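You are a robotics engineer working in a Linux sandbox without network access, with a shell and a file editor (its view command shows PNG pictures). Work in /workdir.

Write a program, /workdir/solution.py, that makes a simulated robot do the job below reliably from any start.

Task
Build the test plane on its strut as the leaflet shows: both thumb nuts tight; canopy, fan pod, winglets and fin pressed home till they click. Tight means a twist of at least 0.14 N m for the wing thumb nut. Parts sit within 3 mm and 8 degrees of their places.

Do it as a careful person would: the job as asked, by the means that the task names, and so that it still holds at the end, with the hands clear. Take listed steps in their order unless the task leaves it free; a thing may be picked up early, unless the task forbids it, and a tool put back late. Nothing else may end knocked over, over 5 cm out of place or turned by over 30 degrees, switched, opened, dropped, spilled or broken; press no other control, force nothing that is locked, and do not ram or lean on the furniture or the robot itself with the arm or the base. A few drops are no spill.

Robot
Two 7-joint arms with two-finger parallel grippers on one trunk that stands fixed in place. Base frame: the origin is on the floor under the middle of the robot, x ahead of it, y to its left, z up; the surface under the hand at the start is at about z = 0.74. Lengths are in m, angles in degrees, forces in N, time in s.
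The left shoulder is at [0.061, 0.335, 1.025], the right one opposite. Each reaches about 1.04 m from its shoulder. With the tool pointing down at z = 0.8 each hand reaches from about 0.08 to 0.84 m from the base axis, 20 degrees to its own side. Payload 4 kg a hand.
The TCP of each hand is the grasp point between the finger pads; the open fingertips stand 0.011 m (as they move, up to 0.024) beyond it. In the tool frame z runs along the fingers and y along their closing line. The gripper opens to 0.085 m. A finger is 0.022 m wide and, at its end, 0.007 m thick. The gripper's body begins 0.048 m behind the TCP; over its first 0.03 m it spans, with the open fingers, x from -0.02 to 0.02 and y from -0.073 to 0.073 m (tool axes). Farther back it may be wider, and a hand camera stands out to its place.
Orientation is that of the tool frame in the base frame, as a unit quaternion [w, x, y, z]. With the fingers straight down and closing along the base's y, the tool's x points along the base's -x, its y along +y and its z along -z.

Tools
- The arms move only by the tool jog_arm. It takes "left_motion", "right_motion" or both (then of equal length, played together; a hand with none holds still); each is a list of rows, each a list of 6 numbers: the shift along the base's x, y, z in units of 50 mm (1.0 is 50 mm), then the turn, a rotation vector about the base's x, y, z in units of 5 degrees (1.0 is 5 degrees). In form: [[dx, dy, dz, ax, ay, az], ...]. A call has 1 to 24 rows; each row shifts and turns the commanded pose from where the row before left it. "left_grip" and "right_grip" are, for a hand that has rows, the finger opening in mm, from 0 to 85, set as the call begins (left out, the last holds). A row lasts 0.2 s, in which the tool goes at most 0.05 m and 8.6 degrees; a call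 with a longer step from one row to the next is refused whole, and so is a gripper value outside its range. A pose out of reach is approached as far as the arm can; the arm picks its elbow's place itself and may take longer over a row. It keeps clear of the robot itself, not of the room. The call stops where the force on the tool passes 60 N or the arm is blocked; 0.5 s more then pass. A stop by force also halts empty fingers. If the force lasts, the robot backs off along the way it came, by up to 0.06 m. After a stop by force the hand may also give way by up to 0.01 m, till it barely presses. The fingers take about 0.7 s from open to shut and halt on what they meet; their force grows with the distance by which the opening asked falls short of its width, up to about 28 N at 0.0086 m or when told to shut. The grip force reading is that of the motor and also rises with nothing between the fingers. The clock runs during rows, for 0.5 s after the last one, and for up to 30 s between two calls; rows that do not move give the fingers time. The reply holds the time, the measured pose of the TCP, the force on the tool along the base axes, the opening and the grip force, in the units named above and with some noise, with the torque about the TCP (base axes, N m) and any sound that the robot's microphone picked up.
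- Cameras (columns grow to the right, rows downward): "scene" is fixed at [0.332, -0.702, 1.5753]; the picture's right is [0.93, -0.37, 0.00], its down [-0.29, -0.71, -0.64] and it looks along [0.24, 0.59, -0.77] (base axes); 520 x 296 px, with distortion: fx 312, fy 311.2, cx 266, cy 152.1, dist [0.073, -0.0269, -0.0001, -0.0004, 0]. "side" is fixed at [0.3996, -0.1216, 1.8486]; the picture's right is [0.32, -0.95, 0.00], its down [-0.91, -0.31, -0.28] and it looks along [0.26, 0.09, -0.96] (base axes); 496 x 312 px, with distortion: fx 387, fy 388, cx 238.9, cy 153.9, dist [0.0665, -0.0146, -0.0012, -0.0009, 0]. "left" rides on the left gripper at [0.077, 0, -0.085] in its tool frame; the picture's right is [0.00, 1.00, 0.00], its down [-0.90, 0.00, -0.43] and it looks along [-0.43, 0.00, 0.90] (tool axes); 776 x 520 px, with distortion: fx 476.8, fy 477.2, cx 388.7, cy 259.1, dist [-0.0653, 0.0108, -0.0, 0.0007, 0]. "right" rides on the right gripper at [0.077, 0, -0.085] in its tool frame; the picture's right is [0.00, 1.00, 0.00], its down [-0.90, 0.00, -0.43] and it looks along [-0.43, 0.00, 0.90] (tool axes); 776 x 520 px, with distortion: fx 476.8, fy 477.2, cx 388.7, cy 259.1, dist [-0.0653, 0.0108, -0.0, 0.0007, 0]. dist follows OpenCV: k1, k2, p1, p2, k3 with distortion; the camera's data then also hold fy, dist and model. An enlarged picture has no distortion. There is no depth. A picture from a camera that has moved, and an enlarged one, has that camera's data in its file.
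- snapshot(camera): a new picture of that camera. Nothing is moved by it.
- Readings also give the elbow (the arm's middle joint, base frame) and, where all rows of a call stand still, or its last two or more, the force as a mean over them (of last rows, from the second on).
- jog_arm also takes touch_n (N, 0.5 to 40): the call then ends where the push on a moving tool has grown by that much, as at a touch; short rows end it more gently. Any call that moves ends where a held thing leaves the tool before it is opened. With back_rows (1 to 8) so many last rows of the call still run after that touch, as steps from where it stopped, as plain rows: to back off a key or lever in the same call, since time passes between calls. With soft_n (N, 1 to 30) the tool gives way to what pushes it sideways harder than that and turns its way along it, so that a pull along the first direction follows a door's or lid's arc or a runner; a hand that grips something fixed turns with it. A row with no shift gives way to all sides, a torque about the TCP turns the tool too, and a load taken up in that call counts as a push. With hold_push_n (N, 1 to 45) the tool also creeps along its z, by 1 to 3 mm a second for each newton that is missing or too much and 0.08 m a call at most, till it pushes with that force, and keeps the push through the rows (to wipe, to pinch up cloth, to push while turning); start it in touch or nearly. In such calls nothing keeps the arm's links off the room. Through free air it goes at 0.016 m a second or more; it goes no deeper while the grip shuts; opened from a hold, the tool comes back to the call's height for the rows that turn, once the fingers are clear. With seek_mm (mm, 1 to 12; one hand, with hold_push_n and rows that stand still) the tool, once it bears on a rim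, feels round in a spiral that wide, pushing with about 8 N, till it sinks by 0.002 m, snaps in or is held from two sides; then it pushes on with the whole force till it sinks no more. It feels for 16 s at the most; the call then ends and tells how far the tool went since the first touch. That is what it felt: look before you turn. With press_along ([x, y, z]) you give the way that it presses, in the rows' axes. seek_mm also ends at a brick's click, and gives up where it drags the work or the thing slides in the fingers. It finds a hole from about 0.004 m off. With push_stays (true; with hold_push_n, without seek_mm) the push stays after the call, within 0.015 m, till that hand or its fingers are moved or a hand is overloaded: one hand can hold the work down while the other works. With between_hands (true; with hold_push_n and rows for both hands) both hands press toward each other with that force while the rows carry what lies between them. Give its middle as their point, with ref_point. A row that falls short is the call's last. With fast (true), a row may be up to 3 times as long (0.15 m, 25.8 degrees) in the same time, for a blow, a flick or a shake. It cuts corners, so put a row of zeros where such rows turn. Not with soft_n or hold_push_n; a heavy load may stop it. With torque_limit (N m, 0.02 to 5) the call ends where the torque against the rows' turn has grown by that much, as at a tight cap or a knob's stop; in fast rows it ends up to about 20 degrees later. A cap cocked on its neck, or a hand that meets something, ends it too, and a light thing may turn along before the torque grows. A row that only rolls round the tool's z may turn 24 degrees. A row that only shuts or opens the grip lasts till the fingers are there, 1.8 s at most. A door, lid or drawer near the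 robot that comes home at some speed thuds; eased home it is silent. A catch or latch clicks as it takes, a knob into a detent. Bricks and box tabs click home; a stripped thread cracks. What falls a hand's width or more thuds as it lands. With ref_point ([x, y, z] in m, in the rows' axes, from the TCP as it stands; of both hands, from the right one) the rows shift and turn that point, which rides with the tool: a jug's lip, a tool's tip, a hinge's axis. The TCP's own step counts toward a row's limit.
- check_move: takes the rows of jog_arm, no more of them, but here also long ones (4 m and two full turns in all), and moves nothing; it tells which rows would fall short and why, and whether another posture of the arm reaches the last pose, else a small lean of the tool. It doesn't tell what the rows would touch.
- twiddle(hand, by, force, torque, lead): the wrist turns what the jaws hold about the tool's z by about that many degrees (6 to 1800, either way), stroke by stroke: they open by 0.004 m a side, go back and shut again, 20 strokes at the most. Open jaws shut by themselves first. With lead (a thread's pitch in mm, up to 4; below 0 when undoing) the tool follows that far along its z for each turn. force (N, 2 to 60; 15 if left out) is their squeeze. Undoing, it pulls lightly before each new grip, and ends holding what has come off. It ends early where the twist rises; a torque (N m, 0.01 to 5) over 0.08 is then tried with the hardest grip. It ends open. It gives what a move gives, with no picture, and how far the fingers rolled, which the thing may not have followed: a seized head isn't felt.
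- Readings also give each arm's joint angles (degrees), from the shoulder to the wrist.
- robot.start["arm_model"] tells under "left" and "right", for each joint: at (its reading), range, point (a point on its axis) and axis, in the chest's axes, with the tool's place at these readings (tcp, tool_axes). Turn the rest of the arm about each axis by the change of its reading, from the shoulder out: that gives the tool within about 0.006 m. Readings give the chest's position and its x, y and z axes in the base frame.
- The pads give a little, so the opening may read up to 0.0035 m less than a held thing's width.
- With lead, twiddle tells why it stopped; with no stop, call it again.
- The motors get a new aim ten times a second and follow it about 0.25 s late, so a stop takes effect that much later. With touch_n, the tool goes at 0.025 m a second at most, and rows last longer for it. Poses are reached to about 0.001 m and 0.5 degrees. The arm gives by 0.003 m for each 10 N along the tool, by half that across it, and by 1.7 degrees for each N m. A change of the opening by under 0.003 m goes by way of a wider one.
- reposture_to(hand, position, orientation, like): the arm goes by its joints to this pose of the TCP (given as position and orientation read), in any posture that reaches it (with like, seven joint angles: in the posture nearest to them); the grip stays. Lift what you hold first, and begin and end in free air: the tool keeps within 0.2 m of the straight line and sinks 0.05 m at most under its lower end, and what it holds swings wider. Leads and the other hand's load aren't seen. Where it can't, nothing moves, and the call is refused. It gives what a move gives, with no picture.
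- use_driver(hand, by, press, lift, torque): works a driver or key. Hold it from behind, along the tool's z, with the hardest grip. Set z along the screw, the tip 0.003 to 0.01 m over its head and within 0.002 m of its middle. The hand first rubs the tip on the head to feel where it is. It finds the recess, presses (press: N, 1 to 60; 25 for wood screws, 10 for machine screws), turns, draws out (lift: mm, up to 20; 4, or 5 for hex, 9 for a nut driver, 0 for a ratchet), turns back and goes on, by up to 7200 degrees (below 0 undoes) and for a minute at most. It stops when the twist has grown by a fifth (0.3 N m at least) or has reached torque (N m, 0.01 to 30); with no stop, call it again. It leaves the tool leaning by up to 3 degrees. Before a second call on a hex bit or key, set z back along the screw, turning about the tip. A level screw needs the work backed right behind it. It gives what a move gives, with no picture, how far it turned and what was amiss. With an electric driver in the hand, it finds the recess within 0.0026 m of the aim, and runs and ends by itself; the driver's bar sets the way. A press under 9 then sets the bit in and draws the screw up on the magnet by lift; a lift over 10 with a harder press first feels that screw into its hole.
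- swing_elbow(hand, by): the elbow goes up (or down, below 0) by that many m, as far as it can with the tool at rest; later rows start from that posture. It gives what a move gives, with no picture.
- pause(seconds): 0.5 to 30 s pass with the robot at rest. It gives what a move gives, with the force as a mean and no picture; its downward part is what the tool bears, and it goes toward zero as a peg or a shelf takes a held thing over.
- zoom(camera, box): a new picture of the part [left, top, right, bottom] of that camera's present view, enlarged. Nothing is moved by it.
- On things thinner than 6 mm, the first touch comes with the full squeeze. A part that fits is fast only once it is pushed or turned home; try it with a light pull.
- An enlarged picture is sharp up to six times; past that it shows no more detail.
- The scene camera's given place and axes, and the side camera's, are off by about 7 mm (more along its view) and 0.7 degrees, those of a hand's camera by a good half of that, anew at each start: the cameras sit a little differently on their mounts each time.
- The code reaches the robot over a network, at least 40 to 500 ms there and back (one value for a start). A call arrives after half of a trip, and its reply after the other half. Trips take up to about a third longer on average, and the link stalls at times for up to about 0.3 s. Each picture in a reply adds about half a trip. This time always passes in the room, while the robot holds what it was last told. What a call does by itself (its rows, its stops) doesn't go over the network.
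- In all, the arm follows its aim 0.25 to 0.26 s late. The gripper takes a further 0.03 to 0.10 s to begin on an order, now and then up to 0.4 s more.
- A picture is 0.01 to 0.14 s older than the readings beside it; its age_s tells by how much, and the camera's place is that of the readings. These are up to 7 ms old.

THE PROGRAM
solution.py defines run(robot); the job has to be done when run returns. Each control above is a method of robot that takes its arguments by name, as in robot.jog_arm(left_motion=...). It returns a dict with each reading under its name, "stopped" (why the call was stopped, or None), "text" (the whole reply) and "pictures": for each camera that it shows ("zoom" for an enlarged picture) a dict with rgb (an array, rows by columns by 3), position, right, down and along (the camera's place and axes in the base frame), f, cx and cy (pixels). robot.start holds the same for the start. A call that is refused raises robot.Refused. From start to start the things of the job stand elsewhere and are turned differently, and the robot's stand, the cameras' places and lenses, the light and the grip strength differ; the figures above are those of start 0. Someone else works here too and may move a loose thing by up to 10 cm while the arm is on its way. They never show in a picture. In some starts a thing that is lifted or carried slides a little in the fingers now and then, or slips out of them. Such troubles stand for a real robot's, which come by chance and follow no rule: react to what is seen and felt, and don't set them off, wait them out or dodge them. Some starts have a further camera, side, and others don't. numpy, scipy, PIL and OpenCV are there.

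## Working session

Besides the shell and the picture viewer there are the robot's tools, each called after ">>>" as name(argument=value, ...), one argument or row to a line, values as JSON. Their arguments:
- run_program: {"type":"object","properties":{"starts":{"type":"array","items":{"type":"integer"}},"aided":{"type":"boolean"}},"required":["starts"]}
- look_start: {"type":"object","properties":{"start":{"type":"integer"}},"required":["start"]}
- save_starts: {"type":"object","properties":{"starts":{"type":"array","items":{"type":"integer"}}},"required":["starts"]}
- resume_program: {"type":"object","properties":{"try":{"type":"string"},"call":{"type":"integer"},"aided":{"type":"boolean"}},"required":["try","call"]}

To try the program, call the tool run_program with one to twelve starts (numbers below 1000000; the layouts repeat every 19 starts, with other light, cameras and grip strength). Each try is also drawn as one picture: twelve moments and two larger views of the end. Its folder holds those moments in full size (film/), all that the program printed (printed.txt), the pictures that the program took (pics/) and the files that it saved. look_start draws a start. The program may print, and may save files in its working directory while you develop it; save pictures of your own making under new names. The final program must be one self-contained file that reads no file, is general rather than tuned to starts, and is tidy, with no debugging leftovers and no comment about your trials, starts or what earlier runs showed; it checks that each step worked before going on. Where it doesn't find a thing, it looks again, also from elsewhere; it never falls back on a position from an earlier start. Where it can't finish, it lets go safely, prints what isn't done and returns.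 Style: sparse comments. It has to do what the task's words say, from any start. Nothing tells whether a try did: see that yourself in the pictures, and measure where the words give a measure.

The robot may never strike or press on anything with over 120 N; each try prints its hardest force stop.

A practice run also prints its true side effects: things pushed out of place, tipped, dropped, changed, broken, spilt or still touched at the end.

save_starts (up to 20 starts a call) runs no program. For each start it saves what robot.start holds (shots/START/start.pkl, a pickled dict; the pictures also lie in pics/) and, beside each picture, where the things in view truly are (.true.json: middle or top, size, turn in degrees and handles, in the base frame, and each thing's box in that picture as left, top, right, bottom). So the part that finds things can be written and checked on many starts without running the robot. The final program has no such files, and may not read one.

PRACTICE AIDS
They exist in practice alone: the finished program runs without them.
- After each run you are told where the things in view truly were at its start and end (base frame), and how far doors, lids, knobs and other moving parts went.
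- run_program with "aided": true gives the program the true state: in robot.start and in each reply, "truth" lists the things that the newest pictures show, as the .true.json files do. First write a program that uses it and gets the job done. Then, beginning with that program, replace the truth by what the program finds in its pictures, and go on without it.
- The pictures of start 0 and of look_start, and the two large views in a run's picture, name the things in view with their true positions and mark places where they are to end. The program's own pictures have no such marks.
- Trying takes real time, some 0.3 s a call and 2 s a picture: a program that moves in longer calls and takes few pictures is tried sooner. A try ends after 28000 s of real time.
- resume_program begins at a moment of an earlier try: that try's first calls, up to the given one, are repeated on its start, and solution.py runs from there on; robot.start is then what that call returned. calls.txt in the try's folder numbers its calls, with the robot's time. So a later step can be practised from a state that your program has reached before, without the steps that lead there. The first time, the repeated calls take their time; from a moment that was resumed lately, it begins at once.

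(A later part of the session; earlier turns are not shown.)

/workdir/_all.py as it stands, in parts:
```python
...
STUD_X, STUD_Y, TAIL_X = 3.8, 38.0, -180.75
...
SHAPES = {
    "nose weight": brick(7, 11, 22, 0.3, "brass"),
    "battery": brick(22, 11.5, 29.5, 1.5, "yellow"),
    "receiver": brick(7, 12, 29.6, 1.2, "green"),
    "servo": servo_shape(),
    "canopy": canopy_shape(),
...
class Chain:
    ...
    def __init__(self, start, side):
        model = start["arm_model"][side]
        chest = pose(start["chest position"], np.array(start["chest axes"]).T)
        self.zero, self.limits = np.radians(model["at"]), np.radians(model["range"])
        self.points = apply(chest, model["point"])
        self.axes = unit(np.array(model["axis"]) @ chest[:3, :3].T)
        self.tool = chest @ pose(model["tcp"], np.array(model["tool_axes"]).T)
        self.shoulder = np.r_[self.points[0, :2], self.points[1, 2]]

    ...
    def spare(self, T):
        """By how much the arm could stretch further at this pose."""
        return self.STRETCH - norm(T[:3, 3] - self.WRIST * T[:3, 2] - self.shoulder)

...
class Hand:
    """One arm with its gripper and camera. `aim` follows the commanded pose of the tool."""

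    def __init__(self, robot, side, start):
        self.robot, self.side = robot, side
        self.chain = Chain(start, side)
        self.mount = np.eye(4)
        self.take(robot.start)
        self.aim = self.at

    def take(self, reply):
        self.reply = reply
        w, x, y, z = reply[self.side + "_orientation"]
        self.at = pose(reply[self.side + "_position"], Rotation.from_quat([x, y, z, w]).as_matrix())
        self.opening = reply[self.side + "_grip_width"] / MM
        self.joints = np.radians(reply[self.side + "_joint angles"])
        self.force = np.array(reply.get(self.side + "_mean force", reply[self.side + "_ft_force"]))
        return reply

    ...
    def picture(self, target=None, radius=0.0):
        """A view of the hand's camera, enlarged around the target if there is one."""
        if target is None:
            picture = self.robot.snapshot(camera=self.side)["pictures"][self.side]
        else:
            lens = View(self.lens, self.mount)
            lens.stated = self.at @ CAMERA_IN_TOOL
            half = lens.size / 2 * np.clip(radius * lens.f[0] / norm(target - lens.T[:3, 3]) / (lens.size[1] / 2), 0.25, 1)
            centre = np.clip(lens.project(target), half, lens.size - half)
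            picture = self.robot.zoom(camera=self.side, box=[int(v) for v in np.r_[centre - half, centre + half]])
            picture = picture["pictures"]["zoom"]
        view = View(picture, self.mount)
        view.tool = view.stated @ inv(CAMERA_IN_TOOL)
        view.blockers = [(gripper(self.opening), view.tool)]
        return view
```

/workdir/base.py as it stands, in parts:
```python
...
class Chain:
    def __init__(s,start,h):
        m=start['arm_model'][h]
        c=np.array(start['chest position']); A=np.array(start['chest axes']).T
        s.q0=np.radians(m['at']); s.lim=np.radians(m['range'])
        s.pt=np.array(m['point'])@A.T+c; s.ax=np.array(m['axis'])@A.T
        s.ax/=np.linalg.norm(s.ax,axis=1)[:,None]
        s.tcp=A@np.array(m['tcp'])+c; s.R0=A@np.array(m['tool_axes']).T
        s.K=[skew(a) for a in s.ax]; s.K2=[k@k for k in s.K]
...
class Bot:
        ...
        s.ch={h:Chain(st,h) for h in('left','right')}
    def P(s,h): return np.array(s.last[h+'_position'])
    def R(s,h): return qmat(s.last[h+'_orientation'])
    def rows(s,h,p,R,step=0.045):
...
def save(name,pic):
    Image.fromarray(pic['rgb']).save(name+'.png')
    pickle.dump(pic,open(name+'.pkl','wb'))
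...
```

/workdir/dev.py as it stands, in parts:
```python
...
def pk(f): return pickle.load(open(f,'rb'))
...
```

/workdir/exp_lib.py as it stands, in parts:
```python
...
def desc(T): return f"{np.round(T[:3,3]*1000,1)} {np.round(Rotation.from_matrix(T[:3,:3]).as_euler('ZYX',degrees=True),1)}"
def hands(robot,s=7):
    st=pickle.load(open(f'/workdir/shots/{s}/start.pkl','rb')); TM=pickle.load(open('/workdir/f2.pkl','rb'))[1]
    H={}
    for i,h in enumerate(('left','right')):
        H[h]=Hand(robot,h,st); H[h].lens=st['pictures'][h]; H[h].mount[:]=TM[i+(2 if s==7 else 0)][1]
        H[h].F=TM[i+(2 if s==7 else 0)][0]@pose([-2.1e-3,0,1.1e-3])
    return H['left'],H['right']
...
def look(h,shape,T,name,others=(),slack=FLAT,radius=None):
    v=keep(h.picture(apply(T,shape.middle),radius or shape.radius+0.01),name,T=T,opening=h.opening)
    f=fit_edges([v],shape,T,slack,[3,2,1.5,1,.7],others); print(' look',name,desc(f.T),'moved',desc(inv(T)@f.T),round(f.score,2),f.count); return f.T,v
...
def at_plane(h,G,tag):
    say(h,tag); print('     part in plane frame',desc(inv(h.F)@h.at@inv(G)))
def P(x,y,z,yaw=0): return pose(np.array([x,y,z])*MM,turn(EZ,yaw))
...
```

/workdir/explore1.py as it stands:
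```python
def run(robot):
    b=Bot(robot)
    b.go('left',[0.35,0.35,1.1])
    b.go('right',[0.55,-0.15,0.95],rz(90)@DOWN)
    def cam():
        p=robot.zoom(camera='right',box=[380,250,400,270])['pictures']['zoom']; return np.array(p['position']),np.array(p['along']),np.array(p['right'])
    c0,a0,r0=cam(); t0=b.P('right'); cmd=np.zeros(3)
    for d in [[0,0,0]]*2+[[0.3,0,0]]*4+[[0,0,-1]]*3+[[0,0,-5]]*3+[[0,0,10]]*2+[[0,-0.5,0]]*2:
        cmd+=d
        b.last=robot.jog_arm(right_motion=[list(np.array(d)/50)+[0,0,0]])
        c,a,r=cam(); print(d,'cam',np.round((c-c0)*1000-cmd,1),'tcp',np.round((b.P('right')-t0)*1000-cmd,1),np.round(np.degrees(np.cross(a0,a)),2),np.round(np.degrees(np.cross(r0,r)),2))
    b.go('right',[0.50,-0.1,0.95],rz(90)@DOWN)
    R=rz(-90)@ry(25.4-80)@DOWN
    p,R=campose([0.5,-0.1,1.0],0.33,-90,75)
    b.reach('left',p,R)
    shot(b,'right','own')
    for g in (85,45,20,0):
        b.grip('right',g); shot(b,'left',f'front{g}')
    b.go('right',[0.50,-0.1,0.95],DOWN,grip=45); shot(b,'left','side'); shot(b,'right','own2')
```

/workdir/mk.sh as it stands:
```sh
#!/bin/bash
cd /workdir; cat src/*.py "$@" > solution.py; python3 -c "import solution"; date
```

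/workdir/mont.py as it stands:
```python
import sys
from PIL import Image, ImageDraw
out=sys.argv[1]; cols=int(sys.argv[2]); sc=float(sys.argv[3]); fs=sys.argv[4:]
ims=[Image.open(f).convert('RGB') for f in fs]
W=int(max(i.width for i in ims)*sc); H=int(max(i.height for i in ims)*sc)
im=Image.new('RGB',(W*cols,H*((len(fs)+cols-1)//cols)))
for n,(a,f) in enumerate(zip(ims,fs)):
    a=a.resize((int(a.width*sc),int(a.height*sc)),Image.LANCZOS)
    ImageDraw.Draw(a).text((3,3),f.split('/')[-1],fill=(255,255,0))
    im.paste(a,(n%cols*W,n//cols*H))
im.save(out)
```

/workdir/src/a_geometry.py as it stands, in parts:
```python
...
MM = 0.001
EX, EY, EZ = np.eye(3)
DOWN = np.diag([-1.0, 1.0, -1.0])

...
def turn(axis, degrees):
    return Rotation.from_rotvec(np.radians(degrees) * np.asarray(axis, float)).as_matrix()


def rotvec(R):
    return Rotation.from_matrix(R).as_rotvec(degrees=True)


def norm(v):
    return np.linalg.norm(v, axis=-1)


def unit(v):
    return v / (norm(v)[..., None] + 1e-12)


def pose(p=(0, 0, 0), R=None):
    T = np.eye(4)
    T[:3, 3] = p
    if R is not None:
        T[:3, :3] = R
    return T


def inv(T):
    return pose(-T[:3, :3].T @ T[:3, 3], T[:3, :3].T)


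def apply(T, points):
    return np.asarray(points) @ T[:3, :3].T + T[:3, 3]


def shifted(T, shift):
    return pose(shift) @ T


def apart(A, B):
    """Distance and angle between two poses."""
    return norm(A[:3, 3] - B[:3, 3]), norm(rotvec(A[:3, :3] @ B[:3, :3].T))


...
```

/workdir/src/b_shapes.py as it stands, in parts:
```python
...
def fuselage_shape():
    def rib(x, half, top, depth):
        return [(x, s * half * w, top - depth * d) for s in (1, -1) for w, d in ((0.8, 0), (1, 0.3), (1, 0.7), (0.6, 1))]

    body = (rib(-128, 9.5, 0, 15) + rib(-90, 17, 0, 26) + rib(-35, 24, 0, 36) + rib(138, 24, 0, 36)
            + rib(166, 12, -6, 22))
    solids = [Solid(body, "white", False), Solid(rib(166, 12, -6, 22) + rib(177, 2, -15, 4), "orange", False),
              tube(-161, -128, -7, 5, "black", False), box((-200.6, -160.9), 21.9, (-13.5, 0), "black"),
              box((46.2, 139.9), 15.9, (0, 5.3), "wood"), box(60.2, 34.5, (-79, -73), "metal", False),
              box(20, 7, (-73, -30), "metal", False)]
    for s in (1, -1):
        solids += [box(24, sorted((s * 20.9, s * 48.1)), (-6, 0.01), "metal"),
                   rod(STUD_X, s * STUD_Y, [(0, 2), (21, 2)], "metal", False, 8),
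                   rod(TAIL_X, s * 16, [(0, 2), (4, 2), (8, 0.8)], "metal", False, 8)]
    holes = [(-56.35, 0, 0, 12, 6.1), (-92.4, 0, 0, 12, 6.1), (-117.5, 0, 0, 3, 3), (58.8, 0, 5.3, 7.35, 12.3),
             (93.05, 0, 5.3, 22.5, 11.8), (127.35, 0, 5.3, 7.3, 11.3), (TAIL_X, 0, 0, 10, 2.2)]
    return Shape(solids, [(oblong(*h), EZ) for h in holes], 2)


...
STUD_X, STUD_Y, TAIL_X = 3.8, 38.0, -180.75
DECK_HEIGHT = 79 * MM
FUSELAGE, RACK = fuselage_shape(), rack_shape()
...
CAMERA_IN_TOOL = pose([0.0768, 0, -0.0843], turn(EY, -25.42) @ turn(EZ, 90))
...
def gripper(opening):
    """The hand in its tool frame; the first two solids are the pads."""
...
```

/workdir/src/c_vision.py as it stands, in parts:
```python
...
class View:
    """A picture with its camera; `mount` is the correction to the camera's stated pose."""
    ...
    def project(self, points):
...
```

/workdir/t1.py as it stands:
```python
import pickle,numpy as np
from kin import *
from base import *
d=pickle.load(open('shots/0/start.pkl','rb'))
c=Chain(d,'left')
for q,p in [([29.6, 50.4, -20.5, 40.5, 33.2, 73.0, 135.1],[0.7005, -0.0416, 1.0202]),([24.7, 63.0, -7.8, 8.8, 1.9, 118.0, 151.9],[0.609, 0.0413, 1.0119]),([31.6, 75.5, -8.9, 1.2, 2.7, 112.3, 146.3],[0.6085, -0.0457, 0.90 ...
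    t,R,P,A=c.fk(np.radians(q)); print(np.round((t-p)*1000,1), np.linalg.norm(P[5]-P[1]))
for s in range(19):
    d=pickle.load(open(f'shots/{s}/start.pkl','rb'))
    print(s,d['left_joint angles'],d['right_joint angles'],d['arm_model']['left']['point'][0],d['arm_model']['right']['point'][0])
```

>>> resume_program(
  try="015_start7",
  call=64,
)

```text
start 7: the program ran to its end; ended at 196 s after 16 calls; force stops 0; side effects: none; picture: runs/016_start7/film.png
truly, at the start (base frame, m): nose weight middle [0.724, -0.563, 0.751], turned 15.0 degrees; flight battery middle [0.599, -0.507, 0.755], turned 41.0 degrees; receiver middle [0.527, -0.279, 0.755], turned 83.0 degrees; tail servo middle [0.713, -0.211, 0.755], turned -1.0 degrees; tail servo middle [0.706, -0.303, 0.755], turned 84.0 degrees; main wing middle [0.675, 0.155, 0.766], turned -90.0 degrees; tailplane middle [0.649, 0.258, 0.756], turned -93.0 degrees; aerial middle [0.765, -0.385, 0.776], turned -90.0 degrees; canopy middle [0.415, -0.043, 0.752], turned 137.0 degrees; fan pod middle [0.513, -0.529, 0.763], turned -102.0 degrees; tail fin middle [0.635, -0.387, 0.779], turned -90.0 degrees; wing thumb nut middle [0.561, -0.091, 0.746], turned -27.0 degrees; wing thumb nut middle [0.77, -0.17, 0.746], turned 55.0 degrees; winglet middle [0.68, -0.388, 0.77], turned -90.0 degrees; winglet middle [0.723, -0.388, 0.77], turned -90.0 degrees
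truly, at the end (base frame, m): nose weight middle [0.724, -0.563, 0.751], turned 15.0 degrees; flight battery middle [0.599, -0.507, 0.755], turned 41.0 degrees; receiver middle [0.527, -0.279, 0.755], turned 83.0 degrees; tail servo middle [0.713, -0.211, 0.755], turned -1.0 degrees; tail servo middle [0.706, -0.303, 0.755], turned 84.0 degrees; main wing middle [0.674, -0.109, 0.832], turned -90.0 degrees; tailplane middle [0.675, -0.29, 0.822], turned -90.0 degrees; aerial middle [0.765, -0.385, 0.776], turned -90.0 degrees; canopy middle [0.675, -0.017, 0.832], turned -90.0 degrees; fan pod middle [0.513, -0.529, 0.763], turned -102.0 degrees; tail fin middle [0.635, -0.387, 0.779], turned -90.0 degrees; wing thumb nut middle [0.561, -0.091, 0.746], turned -27.0 degrees; wing thumb nut middle [0.713, -0.106, 0.839], turned 68.0 degrees; winglet middle [0.68, -0.388, 0.77], turned -90.0 degrees; winglet middle [0.723, -0.388, 0.77], turned -90.0 degrees; leaflet middle [0.966, -0.119, 0.873], turned -91.0 degrees
 look n_look [ 769.9 -169.1  740.1] [90. -0. -0.] moved [0.9 0.1 0.1] [ 0. -0. -0.] 0.96 57
at 123.2 [ 770.5 -168.3  768.7] [-89.8  -0.2 180. ] d [ 0.4  0.5 -0.3] F [ 0.7 -0.2  0.5] w 34.0 J3,7 [  15. -101.] []
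shut 124.2 [ 770.5 -168.4  768.6] [-89.8  -0.2 179.9] d [ 0.4  0.4 -0.4] F [0.25 0.08 0.21] w 19.6 J3,7 [  15. -101.] []
 inhand n_held [-0.3 -0.6 -0.1] [ 0.  -0.2  0. ] 0.91 49 [0.16 0.52 0.71]
 inhand n_held2 [ 0.  -0.1 -0.1] [-0.  -0.1 -0. ] 0.93 49 [0.15 0.51 0.69]
down 132.9 [ 713.1 -104.2  862.8] [-89.8  -0.2 179.9] d [0. 0. 0.] F [-0.3 -0.2  0.1] w 19.6 J3,7 [  15. -105.] ['stopped in row 7 (right hand): TOUCH; ']
     part in plane frame [  3.4 -38.8  14.1] [-0.3 -0.2  0. ]
twiddle 164.0 [ 713.1 -105.   862.3] [-8.970e+01 -1.000e-01  1.799e+02] d [0. 0. 0.] F [ 0.17 -0.03 -0.38] w 29.6 J3,7 [  15. -104.] ['fingers rolled: 360.0', 'strokes: 3']
     part in plane frame [  2.7 -38.8  13.6] [-0.1 -0.4  0. ]
[  22.   64.   15.   33.  -13.   84. -104.] [-0.01, 0.0, -0.02]
twiddle 195.4 [ 713.3 -105.7  861.4] [-89.8   0.  179.5] d [0. 0. 0.] F [ 0.27 -0.05 -0.15] w 28.9 J3,7 [  14. -104.] ['fingers rolled: 360.0', 'strokes: 3']
     part in plane frame [  2.  -38.8  12.7] [-0.3 -0.5  0.4]
[  22.   65.   14.   32.  -13.   84. -104.] [0.04, 0.01, 0.02]
```

```bash
cd /workdir; cat runs/016_start7/printed.txt; cd runs/016_start7; python3 ../../mont.py ../../pics/m.png 3 0.7 n_look.png n_held2.png n_sight.png n_down.png n_tw0.png n_tw1.png
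```

```text
 look n_look [ 769.9 -169.1  740.1] [90. -0. -0.] moved [0.9 0.1 0.1] [ 0. -0. -0.] 0.96 57
at 123.2 [ 770.5 -168.3  768.7] [-89.8  -0.2 180. ] d [ 0.4  0.5 -0.3] F [ 0.7 -0.2  0.5] w 34.0 J3,7 [  15. -101.] []
shut 124.2 [ 770.5 -168.4  768.6] [-89.8  -0.2 179.9] d [ 0.4  0.4 -0.4] F [0.25 0.08 0.21] w 19.6 J3,7 [  15. -101.] []
 inhand n_held [-0.3 -0.6 -0.1] [ 0.  -0.2  0. ] 0.91 49 [0.16 0.52 0.71]
 inhand n_held2 [ 0.  -0.1 -0.1] [-0.  -0.1 -0. ] 0.93 49 [0.15 0.51 0.69]
down 132.9 [ 713.1 -104.2  862.8] [-89.8  -0.2 179.9] d [0. 0. 0.] F [-0.3 -0.2  0.1] w 19.6 J3,7 [  15. -105.] ['stopped in row 7 (right hand): TOUCH; ']
     part in plane frame [  3.4 -38.8  14.1] [-0.3 -0.2  0. ]
twiddle 164.0 [ 713.1 -105.   862.3] [-8.970e+01 -1.000e-01  1.799e+02] d [0. 0. 0.] F [ 0.17 -0.03 -0.38] w 29.6 J3,7 [  15. -104.] ['fingers rolled: 360.0', 'strokes: 3']
     part in plane frame [  2.7 -38.8  13.6] [-0.1 -0.4  0. ]
[  22.   64.   15.   33.  -13.   84. -104.] [-0.01, 0.0, -0.02]
twiddle 195.4 [ 713.3 -105.7  861.4] [-89.8   0.  179.5] d [0. 0. 0.] F [ 0.27 -0.05 -0.15] w 28.9 J3,7 [  14. -104.] ['fingers rolled: 360.0', 'strokes: 3']
     part in plane frame [  2.  -38.8  12.7] [-0.3 -0.5  0.4]
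[  22.   65.   14.   32.  -13.   84. -104.] [0.04, 0.01, 0.02]
```

View /workdir/pics/m.png

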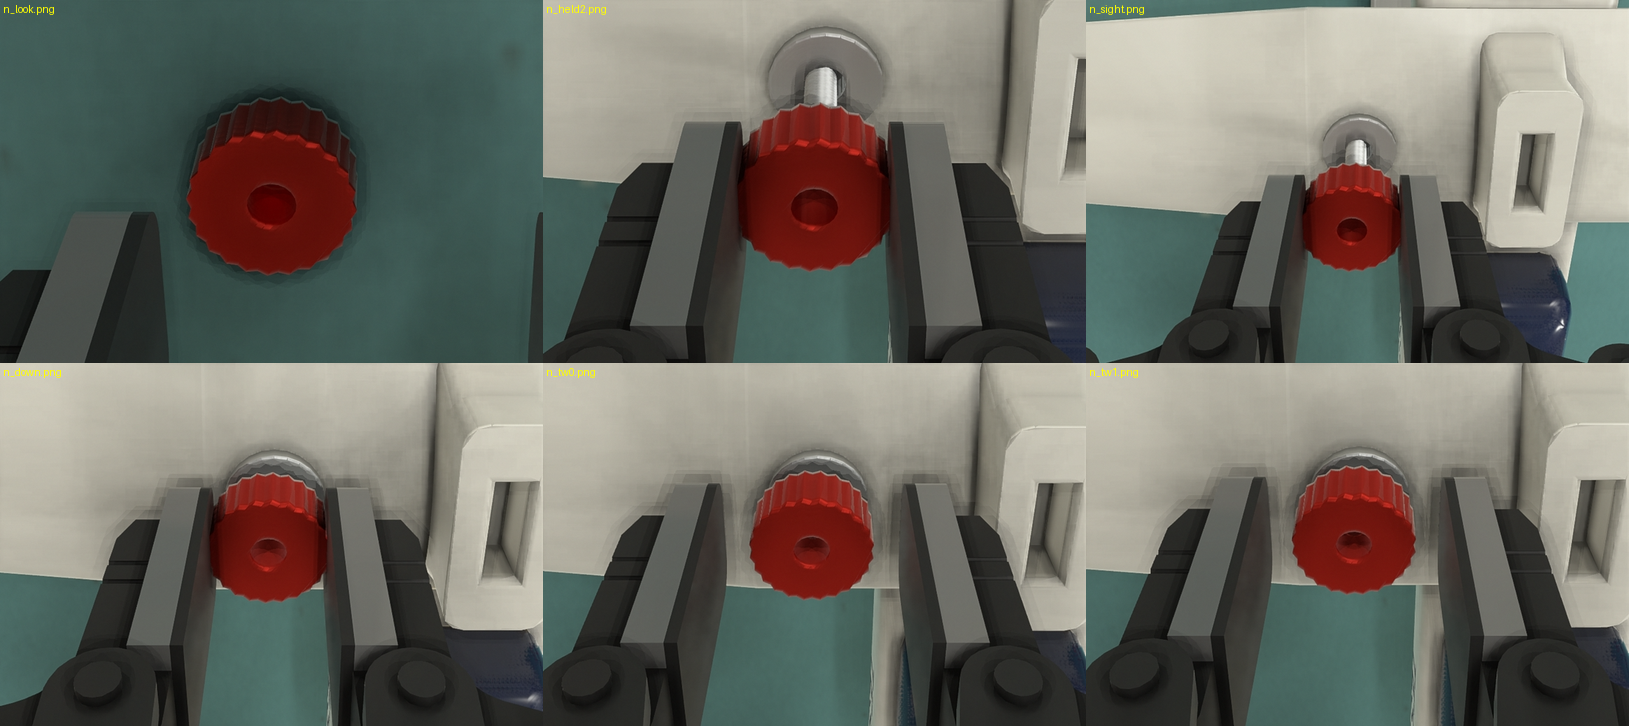

